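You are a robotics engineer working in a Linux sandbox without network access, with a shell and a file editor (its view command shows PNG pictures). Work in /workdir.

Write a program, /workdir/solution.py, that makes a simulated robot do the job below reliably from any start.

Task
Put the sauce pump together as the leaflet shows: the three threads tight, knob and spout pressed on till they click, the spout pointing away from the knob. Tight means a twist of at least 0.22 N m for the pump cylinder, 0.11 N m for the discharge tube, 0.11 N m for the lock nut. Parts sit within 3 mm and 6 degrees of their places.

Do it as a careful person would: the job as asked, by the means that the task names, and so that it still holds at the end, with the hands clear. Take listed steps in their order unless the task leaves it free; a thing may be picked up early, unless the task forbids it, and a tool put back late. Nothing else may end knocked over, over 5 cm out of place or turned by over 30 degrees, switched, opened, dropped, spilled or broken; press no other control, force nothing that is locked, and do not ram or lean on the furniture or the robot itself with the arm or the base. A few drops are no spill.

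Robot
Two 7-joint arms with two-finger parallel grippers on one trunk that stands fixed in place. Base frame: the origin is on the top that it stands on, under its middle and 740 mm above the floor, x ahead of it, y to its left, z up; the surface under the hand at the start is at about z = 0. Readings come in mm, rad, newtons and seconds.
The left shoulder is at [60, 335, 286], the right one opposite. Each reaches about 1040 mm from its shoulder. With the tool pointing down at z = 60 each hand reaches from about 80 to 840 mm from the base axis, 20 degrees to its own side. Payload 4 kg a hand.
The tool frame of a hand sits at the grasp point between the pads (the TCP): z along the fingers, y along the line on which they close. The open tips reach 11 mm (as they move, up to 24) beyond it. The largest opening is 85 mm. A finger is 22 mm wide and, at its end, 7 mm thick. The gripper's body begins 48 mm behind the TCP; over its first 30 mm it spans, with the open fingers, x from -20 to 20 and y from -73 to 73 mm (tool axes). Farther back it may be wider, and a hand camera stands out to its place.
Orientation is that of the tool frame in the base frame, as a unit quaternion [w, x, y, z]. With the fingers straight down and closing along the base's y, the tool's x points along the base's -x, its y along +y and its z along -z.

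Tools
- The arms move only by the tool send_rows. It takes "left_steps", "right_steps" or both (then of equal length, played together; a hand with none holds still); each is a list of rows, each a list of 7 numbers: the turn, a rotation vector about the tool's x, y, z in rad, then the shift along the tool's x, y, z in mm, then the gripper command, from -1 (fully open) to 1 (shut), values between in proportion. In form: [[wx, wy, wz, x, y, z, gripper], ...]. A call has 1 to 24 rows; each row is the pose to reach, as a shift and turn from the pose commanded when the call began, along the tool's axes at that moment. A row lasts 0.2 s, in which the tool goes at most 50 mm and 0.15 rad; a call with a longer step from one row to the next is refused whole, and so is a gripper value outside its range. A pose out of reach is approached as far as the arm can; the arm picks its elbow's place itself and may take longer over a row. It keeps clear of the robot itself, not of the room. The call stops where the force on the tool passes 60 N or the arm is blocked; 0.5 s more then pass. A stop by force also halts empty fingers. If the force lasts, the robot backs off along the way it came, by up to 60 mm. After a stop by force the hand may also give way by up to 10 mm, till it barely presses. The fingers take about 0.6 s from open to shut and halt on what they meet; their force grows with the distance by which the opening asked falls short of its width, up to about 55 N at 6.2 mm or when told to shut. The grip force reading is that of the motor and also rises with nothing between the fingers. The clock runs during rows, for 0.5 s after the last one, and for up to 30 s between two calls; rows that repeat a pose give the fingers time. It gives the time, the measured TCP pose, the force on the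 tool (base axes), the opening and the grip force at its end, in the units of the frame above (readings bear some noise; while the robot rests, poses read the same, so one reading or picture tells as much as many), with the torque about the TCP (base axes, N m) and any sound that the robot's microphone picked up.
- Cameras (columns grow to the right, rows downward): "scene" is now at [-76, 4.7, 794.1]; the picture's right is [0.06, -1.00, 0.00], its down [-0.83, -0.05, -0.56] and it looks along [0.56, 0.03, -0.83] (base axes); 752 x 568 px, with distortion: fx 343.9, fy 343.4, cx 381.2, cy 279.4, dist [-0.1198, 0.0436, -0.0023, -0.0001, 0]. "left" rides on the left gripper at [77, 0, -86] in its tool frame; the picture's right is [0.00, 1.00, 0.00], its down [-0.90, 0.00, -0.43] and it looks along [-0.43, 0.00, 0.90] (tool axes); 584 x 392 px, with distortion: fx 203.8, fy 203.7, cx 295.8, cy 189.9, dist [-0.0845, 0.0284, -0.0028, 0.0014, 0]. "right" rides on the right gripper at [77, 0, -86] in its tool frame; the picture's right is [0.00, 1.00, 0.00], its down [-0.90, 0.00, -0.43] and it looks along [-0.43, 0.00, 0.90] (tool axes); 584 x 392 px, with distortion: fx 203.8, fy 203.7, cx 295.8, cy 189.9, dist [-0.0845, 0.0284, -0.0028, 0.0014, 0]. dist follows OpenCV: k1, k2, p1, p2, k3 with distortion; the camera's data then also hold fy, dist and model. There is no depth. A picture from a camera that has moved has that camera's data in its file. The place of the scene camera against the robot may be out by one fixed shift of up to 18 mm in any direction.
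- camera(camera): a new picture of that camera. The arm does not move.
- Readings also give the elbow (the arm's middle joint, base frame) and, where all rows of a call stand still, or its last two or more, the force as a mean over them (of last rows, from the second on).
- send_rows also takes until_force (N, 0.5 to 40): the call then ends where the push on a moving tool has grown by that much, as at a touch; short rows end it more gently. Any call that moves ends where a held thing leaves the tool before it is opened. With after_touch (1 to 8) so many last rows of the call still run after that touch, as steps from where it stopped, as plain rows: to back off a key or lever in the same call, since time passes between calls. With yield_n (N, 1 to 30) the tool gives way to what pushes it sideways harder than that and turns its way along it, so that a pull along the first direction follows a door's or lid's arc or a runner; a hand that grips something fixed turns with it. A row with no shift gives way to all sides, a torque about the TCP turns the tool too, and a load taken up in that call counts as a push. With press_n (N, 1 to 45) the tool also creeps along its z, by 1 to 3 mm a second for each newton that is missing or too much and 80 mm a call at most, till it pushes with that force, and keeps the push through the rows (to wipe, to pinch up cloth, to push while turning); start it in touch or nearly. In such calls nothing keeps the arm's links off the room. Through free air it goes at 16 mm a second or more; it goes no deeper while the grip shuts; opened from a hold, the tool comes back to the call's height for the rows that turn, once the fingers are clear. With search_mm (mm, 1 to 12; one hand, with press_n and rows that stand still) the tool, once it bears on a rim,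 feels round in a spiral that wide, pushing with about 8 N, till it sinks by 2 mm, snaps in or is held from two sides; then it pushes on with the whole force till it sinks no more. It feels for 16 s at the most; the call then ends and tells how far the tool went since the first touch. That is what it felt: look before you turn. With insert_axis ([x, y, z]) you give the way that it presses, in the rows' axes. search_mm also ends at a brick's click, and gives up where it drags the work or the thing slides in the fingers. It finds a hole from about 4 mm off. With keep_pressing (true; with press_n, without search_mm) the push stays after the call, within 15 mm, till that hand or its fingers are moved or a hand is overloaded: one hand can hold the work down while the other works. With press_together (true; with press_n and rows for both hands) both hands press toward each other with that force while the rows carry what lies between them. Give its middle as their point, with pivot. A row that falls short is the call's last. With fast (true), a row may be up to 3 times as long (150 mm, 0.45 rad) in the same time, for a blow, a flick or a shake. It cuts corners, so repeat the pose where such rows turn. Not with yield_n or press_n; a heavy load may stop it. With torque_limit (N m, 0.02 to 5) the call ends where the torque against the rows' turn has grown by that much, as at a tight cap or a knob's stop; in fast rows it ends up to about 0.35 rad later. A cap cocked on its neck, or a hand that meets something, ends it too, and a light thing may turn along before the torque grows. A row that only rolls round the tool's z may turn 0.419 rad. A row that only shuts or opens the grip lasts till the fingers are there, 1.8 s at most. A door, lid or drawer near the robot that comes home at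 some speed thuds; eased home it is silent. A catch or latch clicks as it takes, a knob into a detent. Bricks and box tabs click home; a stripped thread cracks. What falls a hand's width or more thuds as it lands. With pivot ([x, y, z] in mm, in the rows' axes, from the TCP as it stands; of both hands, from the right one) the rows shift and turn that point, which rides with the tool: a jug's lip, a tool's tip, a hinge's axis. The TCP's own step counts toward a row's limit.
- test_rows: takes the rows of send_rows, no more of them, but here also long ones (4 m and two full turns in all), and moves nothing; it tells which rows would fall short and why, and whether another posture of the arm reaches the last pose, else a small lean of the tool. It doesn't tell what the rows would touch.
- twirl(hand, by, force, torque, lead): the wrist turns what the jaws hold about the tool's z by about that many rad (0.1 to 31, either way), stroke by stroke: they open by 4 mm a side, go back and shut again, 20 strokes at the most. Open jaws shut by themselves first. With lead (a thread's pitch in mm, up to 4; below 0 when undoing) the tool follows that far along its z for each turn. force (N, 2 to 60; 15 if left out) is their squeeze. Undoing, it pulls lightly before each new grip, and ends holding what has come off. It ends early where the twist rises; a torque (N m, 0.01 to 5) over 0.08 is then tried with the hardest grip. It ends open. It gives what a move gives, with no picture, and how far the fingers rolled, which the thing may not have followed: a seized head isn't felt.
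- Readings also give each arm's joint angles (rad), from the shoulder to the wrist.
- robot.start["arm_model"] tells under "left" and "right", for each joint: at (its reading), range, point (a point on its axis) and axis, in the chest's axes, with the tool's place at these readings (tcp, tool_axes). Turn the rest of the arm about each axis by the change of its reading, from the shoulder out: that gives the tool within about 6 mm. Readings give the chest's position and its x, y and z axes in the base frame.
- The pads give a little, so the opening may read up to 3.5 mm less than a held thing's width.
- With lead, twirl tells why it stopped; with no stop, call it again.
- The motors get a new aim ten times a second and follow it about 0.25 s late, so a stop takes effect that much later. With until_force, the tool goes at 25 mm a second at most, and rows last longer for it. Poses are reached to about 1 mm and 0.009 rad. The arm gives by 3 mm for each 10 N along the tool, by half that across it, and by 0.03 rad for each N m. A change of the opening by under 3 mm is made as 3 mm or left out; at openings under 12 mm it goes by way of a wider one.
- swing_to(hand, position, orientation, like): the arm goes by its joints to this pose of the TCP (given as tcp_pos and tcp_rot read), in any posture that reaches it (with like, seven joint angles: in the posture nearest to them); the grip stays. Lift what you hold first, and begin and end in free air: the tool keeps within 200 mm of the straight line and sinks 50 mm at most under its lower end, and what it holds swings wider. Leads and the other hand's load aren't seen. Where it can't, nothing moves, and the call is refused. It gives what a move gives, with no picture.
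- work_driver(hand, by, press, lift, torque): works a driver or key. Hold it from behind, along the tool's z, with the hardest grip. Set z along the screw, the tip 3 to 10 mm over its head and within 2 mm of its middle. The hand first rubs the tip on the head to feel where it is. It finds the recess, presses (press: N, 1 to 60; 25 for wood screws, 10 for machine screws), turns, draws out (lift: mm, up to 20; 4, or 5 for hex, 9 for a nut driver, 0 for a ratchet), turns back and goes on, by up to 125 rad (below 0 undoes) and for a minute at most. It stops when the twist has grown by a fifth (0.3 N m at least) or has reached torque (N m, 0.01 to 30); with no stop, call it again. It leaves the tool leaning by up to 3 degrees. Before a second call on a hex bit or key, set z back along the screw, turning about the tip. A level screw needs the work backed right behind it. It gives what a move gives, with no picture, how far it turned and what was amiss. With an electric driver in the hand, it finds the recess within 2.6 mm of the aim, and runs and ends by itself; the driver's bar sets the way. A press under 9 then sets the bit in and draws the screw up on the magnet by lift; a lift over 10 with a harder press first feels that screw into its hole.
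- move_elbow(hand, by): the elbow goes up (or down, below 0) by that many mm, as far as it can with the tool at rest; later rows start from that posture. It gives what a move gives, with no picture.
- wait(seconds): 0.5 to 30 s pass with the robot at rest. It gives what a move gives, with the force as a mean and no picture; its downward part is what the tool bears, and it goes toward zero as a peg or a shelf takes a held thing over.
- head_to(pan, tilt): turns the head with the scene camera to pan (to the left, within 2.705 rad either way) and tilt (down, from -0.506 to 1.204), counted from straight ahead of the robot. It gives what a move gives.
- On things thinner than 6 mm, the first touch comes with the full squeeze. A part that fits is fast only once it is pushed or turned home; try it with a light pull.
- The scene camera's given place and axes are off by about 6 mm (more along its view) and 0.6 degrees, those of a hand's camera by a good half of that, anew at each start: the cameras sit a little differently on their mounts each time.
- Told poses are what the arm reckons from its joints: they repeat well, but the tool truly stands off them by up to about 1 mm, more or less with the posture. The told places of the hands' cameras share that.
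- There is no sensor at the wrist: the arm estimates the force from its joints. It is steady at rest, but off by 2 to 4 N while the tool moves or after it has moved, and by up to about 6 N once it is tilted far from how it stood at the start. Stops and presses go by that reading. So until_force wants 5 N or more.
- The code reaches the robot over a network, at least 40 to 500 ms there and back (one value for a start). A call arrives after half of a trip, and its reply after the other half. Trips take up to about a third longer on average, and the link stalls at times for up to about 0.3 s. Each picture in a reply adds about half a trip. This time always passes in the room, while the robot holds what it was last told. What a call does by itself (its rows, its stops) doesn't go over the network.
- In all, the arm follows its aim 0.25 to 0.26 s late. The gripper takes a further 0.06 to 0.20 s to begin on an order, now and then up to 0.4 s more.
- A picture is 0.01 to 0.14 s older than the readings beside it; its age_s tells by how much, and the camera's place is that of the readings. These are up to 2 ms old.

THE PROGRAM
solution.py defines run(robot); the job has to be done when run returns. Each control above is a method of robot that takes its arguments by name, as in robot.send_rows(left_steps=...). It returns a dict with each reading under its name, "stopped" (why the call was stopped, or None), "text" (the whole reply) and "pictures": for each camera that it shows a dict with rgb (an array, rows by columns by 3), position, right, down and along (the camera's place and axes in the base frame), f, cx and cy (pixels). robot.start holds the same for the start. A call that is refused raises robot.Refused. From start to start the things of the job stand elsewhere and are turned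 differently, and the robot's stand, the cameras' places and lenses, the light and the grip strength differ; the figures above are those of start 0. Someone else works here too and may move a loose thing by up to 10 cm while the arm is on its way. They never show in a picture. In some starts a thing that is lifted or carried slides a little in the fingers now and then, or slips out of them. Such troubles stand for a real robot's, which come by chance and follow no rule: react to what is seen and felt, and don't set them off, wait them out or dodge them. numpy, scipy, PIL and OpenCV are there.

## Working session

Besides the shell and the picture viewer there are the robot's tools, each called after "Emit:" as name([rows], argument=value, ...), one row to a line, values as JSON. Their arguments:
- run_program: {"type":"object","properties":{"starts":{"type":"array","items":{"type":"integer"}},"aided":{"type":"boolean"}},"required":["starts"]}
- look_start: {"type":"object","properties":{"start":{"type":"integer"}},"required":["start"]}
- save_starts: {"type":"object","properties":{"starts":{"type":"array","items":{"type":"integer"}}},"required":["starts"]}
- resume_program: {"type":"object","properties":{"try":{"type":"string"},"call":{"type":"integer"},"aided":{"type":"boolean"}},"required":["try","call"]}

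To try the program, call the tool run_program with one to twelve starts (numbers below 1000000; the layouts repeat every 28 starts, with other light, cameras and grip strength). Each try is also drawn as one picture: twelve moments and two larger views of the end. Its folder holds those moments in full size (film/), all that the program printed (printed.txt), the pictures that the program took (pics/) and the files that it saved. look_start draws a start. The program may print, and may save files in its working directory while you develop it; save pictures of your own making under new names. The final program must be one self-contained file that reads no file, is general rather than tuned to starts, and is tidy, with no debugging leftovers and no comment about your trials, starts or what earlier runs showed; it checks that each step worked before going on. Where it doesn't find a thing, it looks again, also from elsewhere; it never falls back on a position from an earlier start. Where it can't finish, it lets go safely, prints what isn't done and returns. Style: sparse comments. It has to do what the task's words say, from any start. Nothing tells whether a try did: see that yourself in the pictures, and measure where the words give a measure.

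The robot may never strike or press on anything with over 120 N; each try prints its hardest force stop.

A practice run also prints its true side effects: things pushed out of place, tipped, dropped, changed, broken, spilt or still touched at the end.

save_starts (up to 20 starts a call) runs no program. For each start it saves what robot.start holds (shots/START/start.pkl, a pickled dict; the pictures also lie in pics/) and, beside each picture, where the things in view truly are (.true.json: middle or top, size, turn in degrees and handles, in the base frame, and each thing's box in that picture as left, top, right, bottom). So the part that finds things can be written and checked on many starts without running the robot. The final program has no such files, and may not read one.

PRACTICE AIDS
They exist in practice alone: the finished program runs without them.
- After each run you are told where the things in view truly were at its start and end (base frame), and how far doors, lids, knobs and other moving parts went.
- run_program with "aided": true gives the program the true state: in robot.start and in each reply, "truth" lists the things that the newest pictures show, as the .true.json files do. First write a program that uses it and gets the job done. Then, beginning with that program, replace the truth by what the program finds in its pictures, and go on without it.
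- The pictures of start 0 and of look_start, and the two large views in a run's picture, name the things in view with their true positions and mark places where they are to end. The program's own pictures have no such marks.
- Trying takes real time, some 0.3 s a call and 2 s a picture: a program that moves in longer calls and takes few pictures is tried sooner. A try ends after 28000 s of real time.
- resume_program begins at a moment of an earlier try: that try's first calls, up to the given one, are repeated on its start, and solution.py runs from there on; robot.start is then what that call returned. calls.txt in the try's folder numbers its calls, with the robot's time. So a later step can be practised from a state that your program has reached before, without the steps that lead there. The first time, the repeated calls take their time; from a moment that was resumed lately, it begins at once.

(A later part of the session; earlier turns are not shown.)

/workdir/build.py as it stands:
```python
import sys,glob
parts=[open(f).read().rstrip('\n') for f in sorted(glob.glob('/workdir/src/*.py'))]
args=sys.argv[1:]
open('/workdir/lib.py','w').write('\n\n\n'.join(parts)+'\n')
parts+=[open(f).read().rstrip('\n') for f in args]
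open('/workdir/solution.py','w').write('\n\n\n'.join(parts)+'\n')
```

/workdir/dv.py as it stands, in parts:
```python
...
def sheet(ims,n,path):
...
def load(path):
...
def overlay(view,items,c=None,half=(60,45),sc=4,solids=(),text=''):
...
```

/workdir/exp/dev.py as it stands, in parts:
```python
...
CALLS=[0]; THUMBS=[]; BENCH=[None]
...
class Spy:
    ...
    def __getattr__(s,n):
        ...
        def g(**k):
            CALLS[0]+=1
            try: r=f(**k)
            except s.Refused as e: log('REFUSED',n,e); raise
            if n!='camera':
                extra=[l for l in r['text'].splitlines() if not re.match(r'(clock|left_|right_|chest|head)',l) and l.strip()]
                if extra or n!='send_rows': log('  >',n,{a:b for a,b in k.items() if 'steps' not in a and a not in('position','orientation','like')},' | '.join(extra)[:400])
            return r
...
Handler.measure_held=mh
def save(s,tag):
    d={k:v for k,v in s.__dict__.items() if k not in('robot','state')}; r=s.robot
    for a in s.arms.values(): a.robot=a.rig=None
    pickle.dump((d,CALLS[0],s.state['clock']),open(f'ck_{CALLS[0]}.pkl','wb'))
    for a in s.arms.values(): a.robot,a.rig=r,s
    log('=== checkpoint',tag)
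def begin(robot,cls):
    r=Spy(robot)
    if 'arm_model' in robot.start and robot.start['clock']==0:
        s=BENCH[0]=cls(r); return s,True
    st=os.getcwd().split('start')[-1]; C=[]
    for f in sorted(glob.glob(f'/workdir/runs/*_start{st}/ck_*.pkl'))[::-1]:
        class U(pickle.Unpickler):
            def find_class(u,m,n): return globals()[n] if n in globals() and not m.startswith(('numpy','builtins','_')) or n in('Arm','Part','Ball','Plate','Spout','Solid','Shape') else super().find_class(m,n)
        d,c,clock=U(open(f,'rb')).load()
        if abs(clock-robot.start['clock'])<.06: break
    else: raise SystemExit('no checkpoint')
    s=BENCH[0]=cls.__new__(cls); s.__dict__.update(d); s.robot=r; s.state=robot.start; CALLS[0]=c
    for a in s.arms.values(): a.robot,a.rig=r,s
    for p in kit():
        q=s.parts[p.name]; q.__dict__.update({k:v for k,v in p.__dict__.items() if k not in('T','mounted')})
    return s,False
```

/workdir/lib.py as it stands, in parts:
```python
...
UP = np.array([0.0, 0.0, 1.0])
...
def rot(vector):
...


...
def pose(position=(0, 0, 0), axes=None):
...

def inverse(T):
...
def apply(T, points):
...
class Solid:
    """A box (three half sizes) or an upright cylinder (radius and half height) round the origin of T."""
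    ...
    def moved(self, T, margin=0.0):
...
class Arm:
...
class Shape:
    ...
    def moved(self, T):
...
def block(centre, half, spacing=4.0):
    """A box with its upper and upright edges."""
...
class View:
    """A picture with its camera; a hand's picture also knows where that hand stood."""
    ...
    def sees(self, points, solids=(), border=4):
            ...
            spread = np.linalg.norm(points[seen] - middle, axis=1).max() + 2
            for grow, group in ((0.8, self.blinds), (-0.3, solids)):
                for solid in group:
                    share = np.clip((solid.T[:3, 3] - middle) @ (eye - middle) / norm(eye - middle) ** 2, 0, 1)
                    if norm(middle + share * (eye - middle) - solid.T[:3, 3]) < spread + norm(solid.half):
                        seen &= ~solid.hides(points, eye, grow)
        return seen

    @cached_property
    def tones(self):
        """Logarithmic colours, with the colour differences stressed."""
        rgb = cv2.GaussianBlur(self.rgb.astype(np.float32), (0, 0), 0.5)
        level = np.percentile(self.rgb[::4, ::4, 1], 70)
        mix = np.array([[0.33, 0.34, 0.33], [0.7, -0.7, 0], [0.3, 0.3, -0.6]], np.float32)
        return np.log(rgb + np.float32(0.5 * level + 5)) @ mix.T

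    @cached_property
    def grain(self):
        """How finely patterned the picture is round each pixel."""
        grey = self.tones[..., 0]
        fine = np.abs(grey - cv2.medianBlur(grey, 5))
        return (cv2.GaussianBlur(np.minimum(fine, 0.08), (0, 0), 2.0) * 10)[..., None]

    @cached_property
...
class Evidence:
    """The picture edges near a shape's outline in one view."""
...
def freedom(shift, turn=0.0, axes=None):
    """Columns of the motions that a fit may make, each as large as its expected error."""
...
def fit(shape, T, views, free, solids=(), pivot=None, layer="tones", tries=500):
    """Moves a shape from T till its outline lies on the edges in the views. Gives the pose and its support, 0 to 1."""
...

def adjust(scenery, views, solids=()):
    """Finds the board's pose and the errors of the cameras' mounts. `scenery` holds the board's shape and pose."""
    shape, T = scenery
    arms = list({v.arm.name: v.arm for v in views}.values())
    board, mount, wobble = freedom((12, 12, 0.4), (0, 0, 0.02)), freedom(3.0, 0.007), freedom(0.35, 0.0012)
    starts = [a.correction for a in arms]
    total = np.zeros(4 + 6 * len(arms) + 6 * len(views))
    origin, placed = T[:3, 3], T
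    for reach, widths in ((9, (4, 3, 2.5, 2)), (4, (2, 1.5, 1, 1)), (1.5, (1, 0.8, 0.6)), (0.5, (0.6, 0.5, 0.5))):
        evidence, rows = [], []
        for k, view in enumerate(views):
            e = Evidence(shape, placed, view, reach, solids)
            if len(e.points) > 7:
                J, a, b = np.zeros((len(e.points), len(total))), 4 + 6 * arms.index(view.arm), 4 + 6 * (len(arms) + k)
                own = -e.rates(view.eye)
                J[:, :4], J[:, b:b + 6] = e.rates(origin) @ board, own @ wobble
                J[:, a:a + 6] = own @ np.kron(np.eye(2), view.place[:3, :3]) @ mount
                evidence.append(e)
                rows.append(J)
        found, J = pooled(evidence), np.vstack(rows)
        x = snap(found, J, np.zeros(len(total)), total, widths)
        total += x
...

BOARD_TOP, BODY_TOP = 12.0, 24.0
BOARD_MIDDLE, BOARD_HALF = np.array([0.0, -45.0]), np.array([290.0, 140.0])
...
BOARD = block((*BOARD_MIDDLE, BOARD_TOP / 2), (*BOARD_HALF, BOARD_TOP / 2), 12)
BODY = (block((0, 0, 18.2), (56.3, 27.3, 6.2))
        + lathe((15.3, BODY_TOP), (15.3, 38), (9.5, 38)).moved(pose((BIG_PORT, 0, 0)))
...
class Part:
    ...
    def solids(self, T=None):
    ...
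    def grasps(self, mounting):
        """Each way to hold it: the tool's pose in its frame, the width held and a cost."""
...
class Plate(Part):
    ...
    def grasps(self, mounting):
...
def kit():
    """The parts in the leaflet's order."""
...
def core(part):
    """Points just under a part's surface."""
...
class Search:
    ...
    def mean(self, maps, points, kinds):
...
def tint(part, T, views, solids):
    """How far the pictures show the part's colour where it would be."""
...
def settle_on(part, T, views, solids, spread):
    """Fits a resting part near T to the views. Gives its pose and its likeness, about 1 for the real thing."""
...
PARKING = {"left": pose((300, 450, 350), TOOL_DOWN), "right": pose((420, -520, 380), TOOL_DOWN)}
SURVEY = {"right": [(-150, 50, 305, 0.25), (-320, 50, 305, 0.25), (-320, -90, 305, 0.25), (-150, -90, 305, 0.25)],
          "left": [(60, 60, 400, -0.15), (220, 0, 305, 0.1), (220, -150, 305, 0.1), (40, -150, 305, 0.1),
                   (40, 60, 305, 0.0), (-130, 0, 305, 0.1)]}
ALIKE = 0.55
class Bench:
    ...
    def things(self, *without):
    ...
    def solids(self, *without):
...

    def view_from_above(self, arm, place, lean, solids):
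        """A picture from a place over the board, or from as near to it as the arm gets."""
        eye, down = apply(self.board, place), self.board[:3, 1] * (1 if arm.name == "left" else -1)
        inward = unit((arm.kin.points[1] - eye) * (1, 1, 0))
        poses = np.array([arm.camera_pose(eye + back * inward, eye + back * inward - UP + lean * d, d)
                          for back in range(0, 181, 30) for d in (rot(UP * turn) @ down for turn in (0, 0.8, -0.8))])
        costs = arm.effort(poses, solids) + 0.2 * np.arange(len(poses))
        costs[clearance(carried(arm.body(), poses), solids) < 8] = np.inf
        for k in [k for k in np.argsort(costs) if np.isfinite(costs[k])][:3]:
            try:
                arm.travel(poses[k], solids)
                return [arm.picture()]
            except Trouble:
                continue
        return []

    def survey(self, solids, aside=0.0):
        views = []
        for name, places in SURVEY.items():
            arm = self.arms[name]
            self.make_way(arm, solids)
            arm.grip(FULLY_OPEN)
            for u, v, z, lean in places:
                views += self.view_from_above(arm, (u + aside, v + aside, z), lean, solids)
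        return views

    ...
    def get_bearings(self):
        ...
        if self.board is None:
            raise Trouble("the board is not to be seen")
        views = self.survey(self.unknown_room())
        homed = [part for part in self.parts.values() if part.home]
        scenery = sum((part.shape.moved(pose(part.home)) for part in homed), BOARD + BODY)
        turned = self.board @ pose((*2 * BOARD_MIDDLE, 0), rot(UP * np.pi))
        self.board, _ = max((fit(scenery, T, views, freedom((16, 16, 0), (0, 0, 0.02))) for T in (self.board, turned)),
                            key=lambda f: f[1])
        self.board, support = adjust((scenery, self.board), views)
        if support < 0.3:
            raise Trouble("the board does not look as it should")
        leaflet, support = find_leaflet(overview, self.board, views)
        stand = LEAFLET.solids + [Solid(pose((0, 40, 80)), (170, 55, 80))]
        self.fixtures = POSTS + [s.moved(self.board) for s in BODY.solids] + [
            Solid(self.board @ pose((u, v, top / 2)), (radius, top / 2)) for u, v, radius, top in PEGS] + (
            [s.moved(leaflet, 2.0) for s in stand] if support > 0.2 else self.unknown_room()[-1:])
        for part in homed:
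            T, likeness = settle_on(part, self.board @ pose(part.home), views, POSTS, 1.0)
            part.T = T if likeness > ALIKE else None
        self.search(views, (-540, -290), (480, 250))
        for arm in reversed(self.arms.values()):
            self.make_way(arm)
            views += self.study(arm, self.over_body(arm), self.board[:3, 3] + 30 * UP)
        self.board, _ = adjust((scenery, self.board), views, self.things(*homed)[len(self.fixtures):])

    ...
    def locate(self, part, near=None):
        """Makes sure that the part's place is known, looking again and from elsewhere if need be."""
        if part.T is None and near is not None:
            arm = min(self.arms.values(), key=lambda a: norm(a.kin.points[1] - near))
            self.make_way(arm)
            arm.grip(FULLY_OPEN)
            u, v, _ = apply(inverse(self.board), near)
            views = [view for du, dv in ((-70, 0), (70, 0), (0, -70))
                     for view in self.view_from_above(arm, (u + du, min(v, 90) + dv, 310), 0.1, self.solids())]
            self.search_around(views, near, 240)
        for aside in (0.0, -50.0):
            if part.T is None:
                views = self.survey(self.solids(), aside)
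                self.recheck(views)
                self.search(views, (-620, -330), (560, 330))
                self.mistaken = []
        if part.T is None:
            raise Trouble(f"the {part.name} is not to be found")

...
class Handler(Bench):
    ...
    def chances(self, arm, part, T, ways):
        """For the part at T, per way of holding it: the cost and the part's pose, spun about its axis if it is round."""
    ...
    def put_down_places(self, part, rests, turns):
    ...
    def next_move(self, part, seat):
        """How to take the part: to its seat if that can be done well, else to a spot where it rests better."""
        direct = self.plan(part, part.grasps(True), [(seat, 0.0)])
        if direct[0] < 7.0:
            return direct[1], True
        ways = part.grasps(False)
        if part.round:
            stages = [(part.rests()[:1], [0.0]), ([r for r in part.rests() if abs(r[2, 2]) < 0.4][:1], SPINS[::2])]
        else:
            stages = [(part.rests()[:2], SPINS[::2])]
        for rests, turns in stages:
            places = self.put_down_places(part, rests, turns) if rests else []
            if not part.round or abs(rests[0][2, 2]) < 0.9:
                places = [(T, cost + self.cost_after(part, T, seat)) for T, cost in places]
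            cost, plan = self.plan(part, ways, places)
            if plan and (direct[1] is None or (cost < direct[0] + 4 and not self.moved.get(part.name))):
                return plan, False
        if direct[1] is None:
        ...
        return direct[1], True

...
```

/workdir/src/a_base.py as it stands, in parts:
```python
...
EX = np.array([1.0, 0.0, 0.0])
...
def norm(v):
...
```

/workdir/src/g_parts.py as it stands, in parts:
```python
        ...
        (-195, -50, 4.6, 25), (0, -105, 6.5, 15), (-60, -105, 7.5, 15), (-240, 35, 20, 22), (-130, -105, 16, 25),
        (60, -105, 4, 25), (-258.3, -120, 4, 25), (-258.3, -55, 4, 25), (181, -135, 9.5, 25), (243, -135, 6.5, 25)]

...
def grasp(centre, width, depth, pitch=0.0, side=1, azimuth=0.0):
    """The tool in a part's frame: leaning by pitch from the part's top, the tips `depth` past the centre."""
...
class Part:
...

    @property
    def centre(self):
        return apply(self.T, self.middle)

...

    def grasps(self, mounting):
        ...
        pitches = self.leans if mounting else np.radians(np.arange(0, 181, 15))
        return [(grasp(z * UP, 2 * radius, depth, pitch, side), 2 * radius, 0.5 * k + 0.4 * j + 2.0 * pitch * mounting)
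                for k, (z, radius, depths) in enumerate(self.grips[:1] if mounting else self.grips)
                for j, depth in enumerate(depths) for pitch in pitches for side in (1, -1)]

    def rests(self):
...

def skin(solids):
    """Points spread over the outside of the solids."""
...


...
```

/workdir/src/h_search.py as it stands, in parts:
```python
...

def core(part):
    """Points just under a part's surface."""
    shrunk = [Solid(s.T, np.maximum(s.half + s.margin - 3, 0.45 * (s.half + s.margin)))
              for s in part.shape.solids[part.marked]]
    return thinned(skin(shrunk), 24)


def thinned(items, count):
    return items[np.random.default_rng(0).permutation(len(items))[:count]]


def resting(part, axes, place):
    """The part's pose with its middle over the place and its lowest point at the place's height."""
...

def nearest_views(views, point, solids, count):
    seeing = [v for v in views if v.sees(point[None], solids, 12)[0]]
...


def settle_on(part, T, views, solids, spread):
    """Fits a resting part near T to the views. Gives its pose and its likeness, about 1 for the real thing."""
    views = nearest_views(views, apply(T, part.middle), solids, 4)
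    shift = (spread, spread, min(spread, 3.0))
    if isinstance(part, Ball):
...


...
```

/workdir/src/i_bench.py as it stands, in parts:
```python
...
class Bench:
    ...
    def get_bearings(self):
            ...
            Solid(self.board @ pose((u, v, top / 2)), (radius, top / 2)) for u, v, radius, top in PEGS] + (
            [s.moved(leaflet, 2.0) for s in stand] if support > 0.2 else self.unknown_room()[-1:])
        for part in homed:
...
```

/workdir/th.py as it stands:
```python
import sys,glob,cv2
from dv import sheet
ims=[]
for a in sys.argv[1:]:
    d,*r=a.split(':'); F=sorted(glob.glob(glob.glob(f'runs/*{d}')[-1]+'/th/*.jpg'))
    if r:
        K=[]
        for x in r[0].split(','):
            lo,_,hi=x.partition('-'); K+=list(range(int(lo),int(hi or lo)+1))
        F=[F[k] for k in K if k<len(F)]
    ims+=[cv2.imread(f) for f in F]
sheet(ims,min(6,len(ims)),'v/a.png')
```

Emit:
run_program(starts=[0,8])

```text
start 0: the program ran to its end; ended at 106 s after 40 calls; force stops 0; side effects: none; picture: runs/012_start0/film.png
truly, at the start (base frame, mm): large valve ball middle [496.0, 169.0, 20.0], turned 116.0 degrees; small valve ball middle [296.0, -35.0, 7.0], turned -10.0 degrees; cylinder seal middle [651.0, -28.0, 23.0], turned 135.0 degrees; plunger middle [651.0, -170.0, 96.0], turned -152.0 degrees; bridge plate middle [435.0, 230.0, 24.0], turned 135.0 degrees; guide bush middle [648.0, 74.0, 20.0], turned 135.0 degrees; gauging collar middle [752.0, -108.0, 22.0], turned 135.0 degrees; gauging collar middle [706.0, -154.0, 22.0], turned 135.0 degrees; return spring middle [538.0, -167.0, 37.0], turned 110.0 degrees; spring washer middle [516.0, 106.0, 24.0], turned 135.0 degrees; pump cylinder middle [588.0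, -62.0, 33.0], turned -71.0 degrees; discharge tube middle [624.0, -96.0, 25.0], turned -75.0 degrees; lock nut middle [332.0, 60.0, 18.0], turned -134.0 degrees; pump knob middle [347.0, 165.0, 28.0], turned -57.0 degrees; pump spout middle [243.0, 91.0, 20.0], turned 24.0 degrees; sauce pump leaflet middle [354.0, -260.0, 133.0], turned 131.0 degrees
truly, at the end (base frame, mm): large valve ball middle [496.0, 169.0, 20.0], turned 116.0 degrees; cylinder seal middle [651.0, -28.0, 23.0], turned 135.0 degrees; plunger middle [651.0, -170.0, 96.0], turned -152.0 degrees; bridge plate middle [435.0, 230.0, 24.0], turned 135.0 degrees; guide bush middle [648.0, 74.0, 20.0], turned 135.0 degrees; gauging collar middle [752.0, -108.0, 22.0], turned 135.0 degrees; gauging collar middle [706.0, -154.0, 22.0], turned 135.0 degrees; return spring middle [538.0, -167.0, 37.0], turned 110.0 degrees; spring washer middle [516.0, 106.0, 24.0], turned 135.0 degrees; pump cylinder middle [588.0, -62.0, 33.0], turned -71.0 degrees; discharge tube middle [624.0, -96.0, 25.0], turned -75.0 degrees; lock nut middle [332.0, 60.0, 18.0], turned -134.0 degrees; pump knob middle [347.0, 165.0, 28.0], turned -57.0 degrees; pump spout middle [243.0, 91.0, 20.0], turned 24.0 degrees; pump body middle [484.0, -10.0, 25.0], turned 135.0 degrees; pump drying board middle [516.0, 21.0, 13.0], turned 135.0 degrees
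    if fresh: s.get_bearings(); save(s,'bearings')
                                ~~~~^^^^^^^^^^^^^^
  File "solution.py", line 1636, in save
    pickle.dump((d,CALLS[0],s.state['clock']),open(f'ck_{CALLS[0]}.pkl','wb'))
    ~~~~~~~~~~~^^^^^^^^^^^^^^^^^^^^^^^^^^^^^^^^^^^^^^^^^^^^^^^^^^^^^^^^^^^^^^^
_pickle.PicklingError: Can't pickle <class '<run_path>.Arm'>: import of module '<run_path>' failed

start 8: the program ran to its end; ended at 125 s after 42 calls; force stops 0; side effects: none; picture: runs/012_start8/film.png
truly, at the start (base frame, mm): large valve ball middle [386.0, 27.0, 20.0], turned 72.0 degrees; cylinder seal middle [651.0, -28.0, 23.0], turned 135.0 degrees; plunger middle [610.0, -267.0, 96.0], turned 67.0 degrees; bridge plate middle [435.0, 230.0, 24.0], turned 135.0 degrees; guide bush middle [642.0, 41.0, 20.0], turned -141.0 degrees; gauging collar middle [752.0, -108.0, 22.0], turned 135.0 degrees; gauging collar middle [706.0, -154.0, 22.0], turned 135.0 degrees; return spring middle [358.0, -1.0, 37.0], turned 37.0 degrees; spring washer middle [516.0, 106.0, 24.0], turned 135.0 degrees; pump cylinder middle [772.0, -51.0, 33.0], turned -140.0 degrees; discharge tube middle [487.0, -130.0, 23.0], turned -84.0 degrees; lock nut middle [385.0, 156.0, 18.0], turned -30.0 degrees; pump knob middle [274.0, 277.0, 16.0], turned -16.0 degrees; pump spout middle [553.0, 14.0, 21.0], turned 164.0 degrees; sauce pump leaflet middle [318.0, -220.0, 133.0], turned 140.0 degrees; pump body middle [484.0, -10.0, 25.0], turned 135.0 degrees
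truly, at the end (base frame, mm): large valve ball middle [386.0, 27.0, 20.0], turned 72.0 degrees; small valve ball middle [681.0, -65.0, 19.0], turned 141.0 degrees; cylinder seal middle [651.0, -28.0, 23.0], turned 135.0 degrees; plunger middle [610.0, -267.0, 96.0], turned 67.0 degrees; bridge plate middle [435.0, 230.0, 24.0], turned 135.0 degrees; guide bush middle [642.0, 41.0, 20.0], turned -141.0 degrees; gauging collar middle [752.0, -108.0, 22.0], turned 135.0 degrees; gauging collar middle [706.0, -154.0, 22.0], turned 135.0 degrees; return spring middle [358.0, -1.0, 37.0], turned 37.0 degrees; spring washer middle [516.0, 106.0, 24.0], turned 135.0 degrees; pump cylinder middle [772.0, -51.0, 33.0], turned -140.0 degrees; discharge tube middle [487.0, -130.0, 23.0], turned -84.0 degrees; lock nut middle [385.0, 156.0, 18.0], turned -30.0 degrees; pump knob middle [274.0, 277.0, 16.0], turned -16.0 degrees; pump spout middle [553.0, 14.0, 21.0], turned 164.0 degrees; pump body middle [484.0, -10.0, 25.0], turned 135.0 degrees
    if fresh: s.get_bearings(); save(s,'bearings')
                                ~~~~^^^^^^^^^^^^^^
  File "solution.py", line 1636, in save
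    pickle.dump((d,CALLS[0],s.state['clock']),open(f'ck_{CALLS[0]}.pkl','wb'))
    ~~~~~~~~~~~^^^^^^^^^^^^^^^^^^^^^^^^^^^^^^^^^^^^^^^^^^^^^^^^^^^^^^^^^^^^^^^
_pickle.PicklingError: Can't pickle <class '<run_path>.Arm'>: import of module '<run_path>' failed
```

```bash
cd /workdir && python3 - <<'EOF'
s=open('exp/dev.py').read()
s=s.replace("def save(s,tag):","""import types
_m=sys.modules['solmod']=types.ModuleType('solmod')
for _c in (Arm,Part,Ball,Plate,Spout,Solid,Shape,Kinematics,View): _c.__module__='solmod'; setattr(_m,_c.__name__,_c)
def save(s,tag):""")
a=s.index("        class U(pickle"); b=s.index("        if abs(clock")
s=s[:a]+"        try: d,c,clock=pickle.load(open(f,'rb'))\n        except Exception: continue\n"+s[b:]
open('exp/dev.py','w').write(s)
EOF
python3 build.py exp/dev.py exp/x1.py; cat runs/012_start*/log.txt | grep -v '^ ' | cut -c1-600; tail -1 runs/012_start0/calls.txt
```

```text
[0s c1]   > send_rows {} left joints allow a turn about the tool's z of: [1.222, -5.76]
[1s c2]   > send_rows {} right joints allow a turn about the tool's z of: [6.109, -1.047]
[2s c3]   > send_rows {} left joints allow a turn about the tool's z of: [3.142, -2.967]
[8s c4]   > send_rows {} left joints allow a turn about the tool's z of: [5.76, -0.349]
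[13s c5]   > send_rows {} right joints allow a turn about the tool's z of: [3.316, -3.665]
[19s c6]   > send_rows {} right joints allow a turn about the tool's z of: [0.524, -5.76]
[24s c8]   > send_rows {} right joints allow a turn about the tool's z of: [0.524, -5.76]
[26s c9]   > send_rows {} right joints allow a turn about the tool's z of: [1.571, -5.585]
[30s c11]   > send_rows {} right joints allow a turn about the tool's z of: [1.396, -5.061]
[32s c13]   > send_rows {} right joints allow a turn about the tool's z of: [1.222, -4.887]
[35s c15]   > send_rows {} right joints allow a turn about the tool's z of: [1.047, -5.411]
[36s c17]   > send_rows {} right joints allow a turn about the tool's z of: [0.524, -5.934]
[41s c18]   > send_rows {} left joints allow a turn about the tool's z of: [5.76, -0.349]
[42s c19]   > send_rows {} left joints allow a turn about the tool's z of: [5.411, -0.873]
[46s c21]   > send_rows {} left joints allow a turn about the tool's z of: [6.109, -0.873]
[48s c23]   > send_rows {} left joints allow a turn about the tool's z of: [6.109, -0.698]
[51s c25]   > send_rows {} left joints allow a turn about the tool's z of: [5.236, -1.222]
[53s c27]   > send_rows {} left joints allow a turn about the tool's z of: [4.887, -1.222]
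[56s c28] search 11.3s 9 views; missing []
[56s c29]   > send_rows {} left joints allow a turn about the tool's z of: [5.76, -0.349]
[74s c30]   > send_rows {} right joints allow a turn about the tool's z of: [2.793, -3.84]
[80s c31]   > send_rows {} right joints allow a turn about the tool's z of: [4.014, -3.665]
[83s c33]   > send_rows {} right joints allow a turn about the tool's z of: [2.443, -5.236]
[87s c35]   > send_rows {} right joints allow a turn about the tool's z of: [1.222, -5.76]
[92s c36]   > send_rows {} left joints allow a turn about the tool's z of: [4.014, -2.618]
[98s c37]   > send_rows {} left joints allow a turn about the tool's z of: [3.665, -3.84]
[102s c39]   > send_rows {} left joints allow a turn about the tool's z of: [5.236, -2.269]
[106s c40] bearings 15.5s [485.08 -10.39  -0.15] [array([-0.8 , -1.86, -2.5 ]), array([0.36, 1.02, 4.8 ])]
[106s c40]    white ball [ 118 -134   22] t0 | blue ball [116 151   8] t0 | seal [-131 -103   23] t1 | cylinder [-111  -36   34] t90 | discharge tube [-158  -38   26] t94 | plunger [-232   -3   97] t0 | bridge plate [ 204 -135   24] t0 | lock nut [157  58  19] t2 | guide bush [ -57 -174   20] t0 | first collar [-259  -53   23] t0 | second collar [-259 -118   23] t0 | spring [-149   76   37] t2 | washer [  59 -104   24] t1 | knob [221 -27  28] t1 | spout [244  99  21] t106
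[106s c40] Traceback (most recent call last):
_pickle.PicklingError: Can't pickle <class '<run_path>.Arm'>: import of module '<run_path>' failed

[0s c1]   > send_rows {} left joints allow a turn about the tool's z of: [1.222, -5.76]
[1s c2]   > send_rows {} right joints allow a turn about the tool's z of: [6.109, -1.047]
[3s c3]   > send_rows {} left joints allow a turn about the tool's z of: [3.142, -2.967]
[8s c4]   > send_rows {} left joints allow a turn about the tool's z of: [5.76, -0.349]
[14s c5]   > send_rows {} right joints allow a turn about the tool's z of: [3.316, -3.665]
[20s c6]   > send_rows {} right joints allow a turn about the tool's z of: [0.524, -5.934]
[26s c8]   > send_rows {} right joints allow a turn about the tool's z of: [0.524, -5.934]
[28s c9]   > send_rows {} right joints allow a turn about the tool's z of: [1.571, -5.76]
[32s c11]   > send_rows {} right joints allow a turn about the tool's z of: [1.222, -5.236]
[36s c13]   > send_rows {} right joints allow a turn about the tool's z of: [1.222, -5.236]
[38s c15]   > send_rows {} right joints allow a turn about the tool's z of: [0.873, -5.411]
[41s c17]   > send_rows {} right joints allow a turn about the tool's z of: [0.524, -5.934]
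[46s c18]   > send_rows {} left joints allow a turn about the tool's z of: [5.76, -0.349]
[47s c19]   > send_rows {} left joints allow a turn about the tool's z of: [5.585, -0.698]
[52s c21]   > send_rows {} left joints allow a turn about the tool's z of: [6.109, -0.698]
[56s c23]   > send_rows {} left joints allow a turn about the tool's z of: [6.109, -0.524]
[59s c25]   > send_rows {} left joints allow a turn about the tool's z of: [5.236, -2.618]
[63s c27]   > move_elbow {'hand': 'left', 'by': 46.28384711576223} 
[66s c28]   > send_rows {} left joints allow a turn about the tool's z of: [4.887, -1.396]
[69s c29] search 10.0s 9 views; missing []
[69s c30]   > send_rows {} left joints allow a turn about the tool's z of: [6.283, -0.349]
[86s c31]   > send_rows {} right joints allow a turn about the tool's z of: [2.793, -3.84]
[93s c32]   > send_rows {} right joints allow a turn about the tool's z of: [4.014, -3.665]
[96s c34]   > send_rows {} right joints allow a turn about the tool's z of: [2.443, -5.236]
[101s c36]   > send_rows {} right joints allow a turn about the tool's z of: [0.524, -5.76]
[108s c37]   > send_rows {} right joints allow a turn about the tool's z of: [0.524, -5.76]
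[109s c38]   > send_rows {} left joints allow a turn about the tool's z of: [3.84, -2.793]
[116s c39]   > send_rows {} left joints allow a turn about the tool's z of: [3.665, -3.84]
[120s c41]   > send_rows {} left joints allow a turn about the tool's z of: [5.236, -2.269]
[124s c42] bearings 14.3s [484.94  -9.66   0.22] [array([-0.81, -2.43,  0.62]), array([ 3.61, -8.39,  1.3 ])]
[124s c42]    white ball [96 43 22] t0 | blue ball [-178 -101   19] t24 | seal [-130 -106   22] t1 | cylinder [-233 -176   34] t90 | discharge tube [-87  82  24] t83 | plunger [-270   92   97] t0 | bridge plate [ 205 -136   24] t1 | lock nut [188 -47  18] t1 | guide bush [ -75 -149   20] t1 | first collar [-259  -56   22] t0 | second collar [-258 -121   22] t0 | spring [97 83 37] t2 | washer [  60 -106   23] t1 | knob [353 -55  16] t179 | spout [-32 -65  23] t103
[124s c42] Traceback (most recent call last):
_pickle.PicklingError: Can't pickle <class '<run_path>.Arm'>: import of module '<run_path>' failed

40 105.7 s camera
```

Emit:
run_program(starts=[0])

```text
start 0: the program ran to its end; ended at 139 s after 68 calls; force stops 0; side effects: none; picture: runs/013_start0/film.png
truly, at the start (base frame, mm): large valve ball middle [496.0, 169.0, 20.0], turned 116.0 degrees; small valve ball middle [296.0, -35.0, 7.0], turned -10.0 degrees; cylinder seal middle [651.0, -28.0, 23.0], turned 135.0 degrees; plunger middle [651.0, -170.0, 96.0], turned -152.0 degrees; bridge plate middle [435.0, 230.0, 24.0], turned 135.0 degrees; guide bush middle [648.0, 74.0, 20.0], turned 135.0 degrees; gauging collar middle [752.0, -108.0, 22.0], turned 135.0 degrees; gauging collar middle [706.0, -154.0, 22.0], turned 135.0 degrees; return spring middle [538.0, -167.0, 37.0], turned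 110.0 degrees; spring washer middle [516.0, 106.0, 24.0], turned 135.0 degrees; pump cylinder middle [588.0, -62.0, 33.0], turned -71.0 degrees; discharge tube middle [624.0, -96.0, 25.0], turned -75.0 degrees; lock nut middle [332.0, 60.0, 18.0], turned -134.0 degrees; pump knob middle [347.0, 165.0, 28.0], turned -57.0 degrees; pump spout middle [243.0, 91.0, 20.0], turned 24.0 degrees; sauce pump leaflet middle [354.0, -260.0, 133.0], turned 131.0 degrees
truly, at the end (base frame, mm): large valve ball middle [502.0, -28.0, 34.0], turned 72.0 degrees; small valve ball middle [296.0, -35.0, 7.0], turned -10.0 degrees; cylinder seal middle [651.0, -28.0, 23.0], turned 135.0 degrees; plunger middle [651.0, -170.0, 96.0], turned -152.0 degrees; bridge plate middle [435.0, 230.0, 24.0], turned 135.0 degrees; guide bush middle [648.0, 74.0, 20.0], turned 135.0 degrees; gauging collar middle [752.0, -108.0, 22.0], turned 135.0 degrees; gauging collar middle [706.0, -154.0, 22.0], turned 135.0 degrees; return spring middle [538.0, -167.0, 37.0], turned 110.0 degrees; spring washer middle [516.0, 106.0, 24.0], turned 135.0 degrees; pump cylinder middle [588.0, -62.0, 33.0], turned -71.0 degrees; discharge tube middle [624.0, -96.0, 25.0], turned -75.0 degrees; lock nut middle [332.0, 60.0, 18.0], turned -134.0 degrees; pump knob middle [347.0, 165.0, 28.0], turned -57.0 degrees; pump spout middle [243.0, 91.0, 20.0], turned 24.0 degrees; pump body middle [484.0, -10.0, 25.0], turned 135.0 degrees
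 1552, in fetch
    (arm, way, part.T, end), final = self.next_move(part, seat)
                                     ~~~~~~~~~~~~~~^^^^^^^^^^^^
  File "solution.py", line 1602, in g
    try: r=f(s,*a,**k)
           ~^^^^^^^^^^
  File "solution.py", line 1439, in next_move
    if not part.round or abs(rests[0][2, 2]) < 0.9:
                             ~~~~~^^^
IndexError: list index out of range
```

```bash
cd /workdir && cat runs/013_start0/log.txt | cut -c1-300; python3 th.py 013_start0
```

```text
[0s c1]   > send_rows {} left joints allow a turn about the tool's z of: [1.222, -5.76]
[1s c2]   > send_rows {} right joints allow a turn about the tool's z of: [6.109, -1.047]
[2s c3]   > send_rows {} left joints allow a turn about the tool's z of: [3.142, -2.967]
[8s c4]   > send_rows {} left joints allow a turn about the tool's z of: [5.76, -0.349]
[13s c5]   > send_rows {} right joints allow a turn about the tool's z of: [3.316, -3.665]
[19s c6]   > send_rows {} right joints allow a turn about the tool's z of: [0.524, -5.76]
[24s c8]   > send_rows {} right joints allow a turn about the tool's z of: [0.524, -5.76]
[26s c9]   > send_rows {} right joints allow a turn about the tool's z of: [1.571, -5.585]
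[30s c11]   > send_rows {} right joints allow a turn about the tool's z of: [1.396, -5.061]
[32s c13]   > send_rows {} right joints allow a turn about the tool's z of: [1.222, -5.061]
[33s c15]   > send_rows {} right joints allow a turn about the tool's z of: [1.047, -5.411]
[35s c17]   > send_rows {} right joints allow a turn about the tool's z of: [0.524, -5.76]
[38s c18]   > send_rows {} left joints allow a turn about the tool's z of: [5.76, -0.349]
[39s c19]   > send_rows {} left joints allow a turn about the tool's z of: [5.411, -0.873]
[44s c21]   > send_rows {} left joints allow a turn about the tool's z of: [6.109, -0.873]
[46s c23]   > send_rows {} left joints allow a turn about the tool's z of: [6.109, -0.698]
[48s c25]   > send_rows {} left joints allow a turn about the tool's z of: [5.236, -2.618]
[51s c27]   > send_rows {} left joints allow a turn about the tool's z of: [4.887, -1.222]
[54s c28] search 10.1s 9 views; missing []
[54s c29]   > send_rows {} left joints allow a turn about the tool's z of: [5.76, -0.349]
[70s c30]   > send_rows {} right joints allow a turn about the tool's z of: [2.793, -3.84]
[75s c31]   > send_rows {} right joints allow a turn about the tool's z of: [4.014, -3.665]
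[78s c33]   > send_rows {} right joints allow a turn about the tool's z of: [2.443, -5.236]
[82s c35]   > send_rows {} right joints allow a turn about the tool's z of: [1.222, -5.76]
[86s c36]   > send_rows {} left joints allow a turn about the tool's z of: [4.014, -2.618]
[92s c37]   > send_rows {} left joints allow a turn about the tool's z of: [3.665, -3.84]
[95s c39]   > send_rows {} left joints allow a turn about the tool's z of: [5.236, -2.269]
[98s c40] bearings 14.2s [485.12 -10.4   -0.12] [array([-0.84, -1.98, -2.6 ]), array([0.08, 1.08, 4.75])]
[98s c40]    white ball [ 118 -134   22] t0 | blue ball [117 152   7] t0 | seal [-131 -103   23] t0 | cylinder [-110  -35   34] t90 | discharge tube [-158  -37   24] t93 | plunger [-231   -3   97] t0 | bridge plate [ 205 -134   24] t0 | lock nut [157  59  19] t2 | guide bush [ -57 -174   20] t0 | fi
[98s c40] === checkpoint bearings
[98s c40] plan white ball 0.5s left final w 16.0 pitch 0 tool tilt 0 -> 0 from [ 118.4 -134.1   22.3] t 0.0
[98s c41]   > send_rows {} left joints allow a turn about the tool's z of: [5.236, -2.269]
[101s c42]   > send_rows {} left joints allow a turn about the tool's z of: [4.887, -3.316]
[103s c44]   > send_rows {} left joints allow a turn about the tool's z of: [6.283, -1.745]
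[106s c45] GONE [array([  60., -104.,   24.])] ['washer']
[106s c45] search 0.4s 2 views; missing ['washer']
[106s c45] examine white ball 0.6s False [ 118.5 -134.1   19.5] t 0.0 like 1.01 th [0, 1]
[106s c45] plan white ball 0.4s left final w 16.0 pitch 0 tool tilt 0 -> 0 from [ 118.5 -134.1   19.5] t 0.0
[106s c46]   > send_rows {} left joints allow a turn about the tool's z of: [6.283, -1.745]
[108s c47]   > send_rows {} left joints allow a turn about the tool's z of: [4.887, -3.316]
[111s c49]   > send_rows {} left joints allow a turn about the tool's z of: [6.283, -1.745]
[114s c50] examine white ball 0.2s True [ 118.9 -134.    19.3] t 0.0 like 0.96 th [2, 3]
[114s c51]   > send_rows {} left joints allow a turn about the tool's z of: [6.283, -1.745]
[116s c52]   > send_rows {'until_force': 12.0} left joints allow a turn about the tool's z of: [6.283, -1.745]
[119s c53]   > send_rows {} left joints allow a turn about the tool's z of: [6.283, -1.745]
[120s c54]   > send_rows {} left joints allow a turn about the tool's z of: [6.283, -1.745]
[120s c55]   > send_rows {} left joints allow a turn about the tool's z of: [6.283, -1.745]
[122s c56]   > send_rows {} left joints allow a turn about the tool's z of: [6.283, -1.745]
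[124s c56] taken white ball width 16.3/16.0 now 16.3 grip 19.6
[124s c57]   > send_rows {} left joints allow a turn about the tool's z of: [4.189, -3.491]
[128s c59]   > send_rows {} left joints allow a turn about the tool's z of: [5.585, -1.745]
[131s c60] held white ball 0.50 d [ 0.76 -0.46  0.08] [0. 0. 0.] end [ 1.06 -0.44 30.04] th 4
[131s c60] body 0.47 [ 0.3  1.  -1.1] [5, 6]
[131s c61]   > send_rows {} left joints allow a turn about the tool's z of: [5.585, -1.745]
[133s c62]   > send_rows {} left joints allow a turn about the tool's z of: [5.585, -1.745]
[133s c63]   > send_rows {} left joints allow a turn about the tool's z of: [5.585, -1.745]
[134s c64]   > send_rows {} left joints allow a turn about the tool's z of: [5.585, -1.745]
[135s c64] settled [-0.28  0.14 -0.08]
[135s c65]   > send_rows {'until_force': 8.0} left joints allow a turn about the tool's z of: [5.585, -1.745]
[136s c65] down None [-0.28  0.24 -0.18] [ 1.2  0.8 -0.3]
[136s c66]   > send_rows {} left joints allow a turn about the tool's z of: [5.585, -1.745]
[138s c67]   > send_rows {} left joints allow a turn about the tool's z of: [5.585, -1.745]
[139s c68] Traceback (most recent call last):
  File "solution.py", line 1665, in run
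    arm,seat=s.fetch(p,seat)
             ~~~~~~~^^^^^^^^
  File "solution.py", line 1552, in fetch
    (arm, way, part.T, end), final = self.next_move(part, seat)
                                     ~~~~~~~~~~~~~~^^^^^^^^^^^^
  File "solution.py", line 1602, in g
    try: r=f(s,*a,**k)
           ~^^^^^^^^^^
  File "solution.py", line 1439, in next_move
    if not part.round or abs(rests[0][2, 2]) < 0.9:
                             ~~~~~^^^
IndexError: list index out of range
```

```bash
cd /workdir && python3 - <<'EOF'
s=open('exp/dev.py').read()
s=s.replace("r'(clock|left_|right_|chest|head)'","r'(clock|left_|right_|chest|head|left joints|right joints)'")
s=s.replace("if extra or n!='send_rows':","if extra or n not in('send_rows','move_elbow'):")
s=s.replace("d={k:v for k,v in s.__dict__.items() if k not in('robot','state')}; r=s.robot","d={k:v for k,v in s.__dict__.items() if k!='robot'}; r=s.robot; d['state']={k:v for k,v in s.state.items() if k!='pictures'}")
s=s.replace("def begin(robot,cls):","""VIEWS=[]
_pic=Arm.picture
def pic(arm):
    v=_pic(arm); os.makedirs('vw',exist_ok=True); d={k:x for k,x in v.__dict__.items() if k not in('arm','rgb')}; d['png']=cv2.imencode('.png',v.rgb)[1]; d['hand']=arm.name
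    pickle.dump(d,open(f'vw/{CALLS[0]}.pkl','wb')); return v
Arm.picture=pic
def begin(robot,cls):""")
open('exp/dev.py','w').write(s)
v=open('src/f_vision.py').read()
v=v.replace('''    for reach, widths in ((9, (4, 3, 2.5, 2)), (4, (2, 1.5, 1, 1)), (1.5, (1, 0.8, 0.6)), (0.5, (0.6, 0.5, 0.5))):
        evidence, rows = [], []
        for k, view in enumerate(views):
            e = Evidence(shape, placed, view, reach, solids)
            if len(e.points) > 7:
''','''    for stage, (reach, widths) in enumerate(((0.3, (12, 6, 3, 2, 1.5)), (1.5, (1, 0.8, 0.6)), (0.5, (0.6, 0.5, 0.5)))):
        evidence, rows = [], []
        for k, view in enumerate(views):
            alone = placed if stage else fit(shape, T, [view], freedom((doubt, doubt, doubt / 3), doubt / 1000), solids)[0]
            e = Evidence(shape, alone, view, reach, solids)
            if len(e.points) > 7:
                e.offsets += (e.pull * (e.points - apply(placed @ inverse(alone), e.points))).sum(axis=1, keepdims=True)
''').replace("def adjust(scenery, views, solids=()):","def adjust(shape, T, views, doubt, solids=()):").replace('''mounts. `scenery` holds the board's shape and pose."""
    shape, T = scenery
''','''mounts. doubt: how far the views may disagree."""
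''')
open('src/f_vision.py','w').write(v)
b=open('src/i_bench.py').read()
b=b.replace("adjust((scenery, self.board), views)","adjust(scenery, self.board, views, 8.0)").replace("adjust((scenery, self.board), views, self","adjust(scenery, self.board, views, 3.0, self")
b=b.replace('''SURVEY = {"right": [(-150, 50, 305, 0.25), (-320, 50, 305, 0.25), (-320, -90, 305, 0.25), (-150, -90, 305, 0.25)],
          "left": [(60, 60, 400, -0.15), (220, 0, 305, 0.1), (220, -150, 305, 0.1), (40, -150, 305, 0.1),
                   (40, 60, 305, 0.0), (-130, 0, 305, 0.1)]}''','''SURVEY = {"right": [(-330, 60, 305, 0.0), (-340, -80, 305, -0.8), (-200, -100, 305, -1.6), (-130, 70, 305, -0.8)],
          "left": [(60, 40, 400, 3.1), (230, 70, 305, 3.1), (230, -120, 305, 2.3), (30, -150, 305, 1.6),
                   (40, 70, 305, 1.6), (-130, 0, 305, 2.3)]}''')
b=b.replace('''    def view_from_above(self, arm, place, lean, solids):
        """A picture from a place over the board, or from as near to it as the arm gets."""
        eye, down = apply(self.board, place), self.board[:3, 1] * (1 if arm.name == "left" else -1)
''','''    def view_from_above(self, arm, place, roll, solids):
        """A picture from a place over the board, or from as near to it as the arm gets."""
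        eye, down = apply(self.board, place), rot(UP * roll) @ -self.board[:3, 1]
''').replace("- UP + lean * d, d)","- UP + 0.2 * d, d)").replace("for u, v, z, lean in places:","for u, v, z, roll in places:").replace("v + aside, z), lean, solids)","v + aside, z), roll, solids)").replace("310), 0.1, self.solids())]",'310), SURVEY[arm.name][1][3], self.solids())]')
open('src/i_bench.py','w').write(b)
p=open('src/g_parts.py').read()
p=p.replace("BOARD_TOP, BODY_TOP = 12.0, 24.0","BOARD_TOP, BODY_TOP = 12.0, 26.0").replace("block((0, 0, 18.2), (56.3, 27.3, 6.2))","block((0, 0, 18.8), (56.1, 27.1, 6.8))")
open('src/g_parts.py','w').write(p)
h=open('src/j_handling.py').read()
h=h.replace("""        for rests, turns in stages:
            places = self.put_down_places(part, rests, turns) if rests else []
""","""        for rests, turns in [stage for stage in stages if stage[0]]:
            places = self.put_down_places(part, rests, turns)
""")
open('src/j_handling.py','w').write(h)
EOF
python3 build.py exp/dev.py exp/x1.py; cat > off.py <<'EOF'
"""offline access to checkpoints and saved views"""
import lib,sys,pickle,glob
from dv import *
sys.modules['solmod']=lib
np.set_printoptions(suppress=True,precision=2,linewidth=200)
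def ck(run,c,cls=None):
    d,_,_=pickle.load(open(glob.glob(f'runs/*{run}/ck_{c}.pkl')[-1],'rb')); cls=cls or getattr(lib,'Assembler',Handler)
    s=cls.__new__(cls); s.__dict__.update(d)
    for a in s.arms.values(): a.rig=s
    for p in kit(): s.parts[p.name].__dict__.update({k:v for k,v in p.__dict__.items() if k not in('T','mounted')})
    return s
def vw(s,run,c):
    d=pickle.load(open(glob.glob(f'runs/*{run}/vw/{c}.pkl')[-1],'rb')); v=View.__new__(View); v.__dict__.update(d); v.rgb=cv2.imdecode(d['png'],1); v.arm=s.arms[d['hand']]; return v
EOF
ls runs/013_start0/pics | tail -12; python3 - <<'EOF'
import sys; sys.path.insert(0,'/workdir')
import os; os.chdir('/workdir')
from off import *
import glob,json
F=sorted(glob.glob('runs/013_start0/pics/*left.png'))
s=ck('013_start0',40); st=pickle.load(open('shots/0/start.pkl','rb')); s.state=st
ims=[]
V=[]
for f in F[-6:-4]:
    j=json.load(open(f[:-3]+'json')); j={k:np.array(x) if isinstance(x,list) else x for k,x in j.items()}; j['rgb']=cv2.imread(f)[...,::-1]
    V.append(View(j,s.arms['left']))
p=s.parts['washer']
for v in V:
    o=s.things(p); print(v.sees(apply(p.T,core(p)),o,25).mean(),settle_on(p,p.T,[v],o,2.)[1],tint(p,p.T,[v],o)); ims.append(overlay(v,[(p.shape,p.T)],sc=1.2))
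sheet(ims,2,'v/a.png')
p=s.parts['blue ball']
for arm in s.arms.values(): print(s.chances(arm,p,p.T,p.grasps(True))[0])
EOF
```

```text
059_left.json
059_left.png
062_left.json
062_left.png
065_left.json
065_left.png
074_left.json
074_left.png
077_left.json
077_left.png
086_left.json
086_left.png
1.0 0.0 0.9294117647058824
1.0 0.0 0.9411764705882353
[inf inf inf inf inf inf inf inf inf inf inf inf]
[inf inf inf inf inf inf inf inf inf inf inf inf]
```

View /workdir/v/a.png

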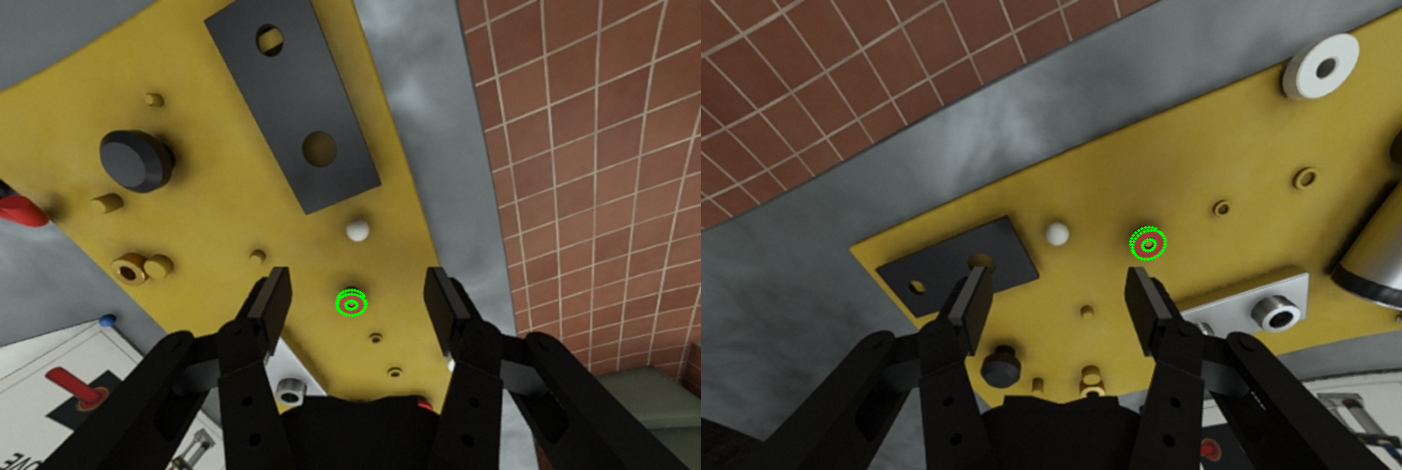

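```bash
cd /workdir && python3 - <<'EOF'
s=open('src/h_search.py').read()
a=s.index("def nearest_views"); b=s.index("def settle_on")
s=s[:a]+s[b:]
s=s.replace("""    views = nearest_views(views, apply(T, part.middle), solids, 4)
""","""    points, chosen = apply(T, core(part)), []
    for view in sorted(views, key=lambda v: norm(v.eye - points.mean(axis=0))):
        if len(chosen) < 4 and view.sees(points, solids, 10).mean() > 0.35:
            chosen.append(view)
    views = chosen
""")
s=s.replace("""def core(part):
    \"\"\"Points just under a part's surface.\"\"\"
    shrunk = [Solid(s.T, np.maximum(s.half + s.margin - 3, 0.45 * (s.half + s.margin)))
              for s in part.shape.solids[part.marked]]
    return thinned(skin(shrunk), 24)


def thinned(items, count):
    return items[np.random.default_rng(0).permutation(len(items))[:count]]


""","").replace("core(part)","part.core")
open('src/h_search.py','w').write(s)
b=open('src/i_bench.py').read().replace("core(part)","part.core").replace("s.moved(leaflet, 2.0)","s.moved(leaflet, 0.5)"); open('src/i_bench.py','w').write(b)
p=open('src/g_parts.py').read()
p=p.replace("(181, -135, 9.5, 25), (243, -135, 6.5, 25)]","(165, -135, 18, 20), (245, -135, 18, 20)]")
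p=p.replace('''    @property
    def centre(self):''','''    @cached_property
    def core(self):
        """Points just under its coloured surface."""
        sizes = [(s.T, s.half + s.margin) for s in self.shape.solids[self.marked]]
        return thinned(skin([Solid(T, np.maximum(half - 3, 0.45 * half)) for T, half in sizes]), 24)

    @property
    def centre(self):''').replace('''def skin(solids):''','''def thinned(items, count):
    return items[np.random.default_rng(0).permutation(len(items))[:count]]


def skin(solids):''')
p=p.replace('''        return [(grasp(z * UP, 2 * radius, depth, pitch, side), 2 * radius, 0.5 * k + 0.4 * j + 2.0 * pitch * mounting)
                for k, (z, radius, depths) in enumerate(self.grips[:1] if mounting else self.grips)
                for j, depth in enumerate(depths) for pitch in pitches for side in (1, -1)]
''','''        return [(grasp(z * UP, 2 * radius, depth, pitch, side) @ pose(aside * EX), 2 * radius,
                 0.5 * k + 0.4 * j + 2.0 * pitch * mounting + 0.25 * abs(aside))
                for k, (z, radius, depths) in enumerate(self.grips[:1] if mounting else self.grips)
                for j, depth in enumerate(depths) for pitch in pitches for side in (1, -1)
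                for aside in ((0, 6, -6) if self.size < 25 and not (mounting and len(self.tilts) > 1) else (0,))]
''')
open('src/g_parts.py','w').write(p)
EOF
python3 build.py exp/dev.py exp/x1.py; python3 - <<'EOF'
import sys; sys.path.insert(0,'/workdir')
import os; os.chdir('/workdir')
from off import *
s=ck('013_start0',40); st=pickle.load(open('shots/0/start.pkl','rb')); s.state=st
for f in s.fixtures[-3:]: f.margin=.5
p=s.parts['blue ball']
for arm in s.arms.values(): print(s.chances(arm,p,p.T,p.grasps(True))[0])
EOF
```

```text
[ inf 2.63  inf  inf 2.63  inf  inf  inf  inf  inf  inf  inf  inf  inf  inf  inf  inf  inf  inf 2.39  inf  inf 2.39  inf 3.79  inf  inf 4.08  inf  inf  inf 3.68  inf  inf  inf 3.78]
[ inf 2.48  inf  inf 2.48  inf  inf  inf  inf  inf  inf  inf  inf  inf  inf  inf  inf  inf  inf 2.32  inf  inf 2.32  inf 4.1   inf  inf 3.86  inf  inf  inf 4.13  inf  inf  inf 3.77]
```

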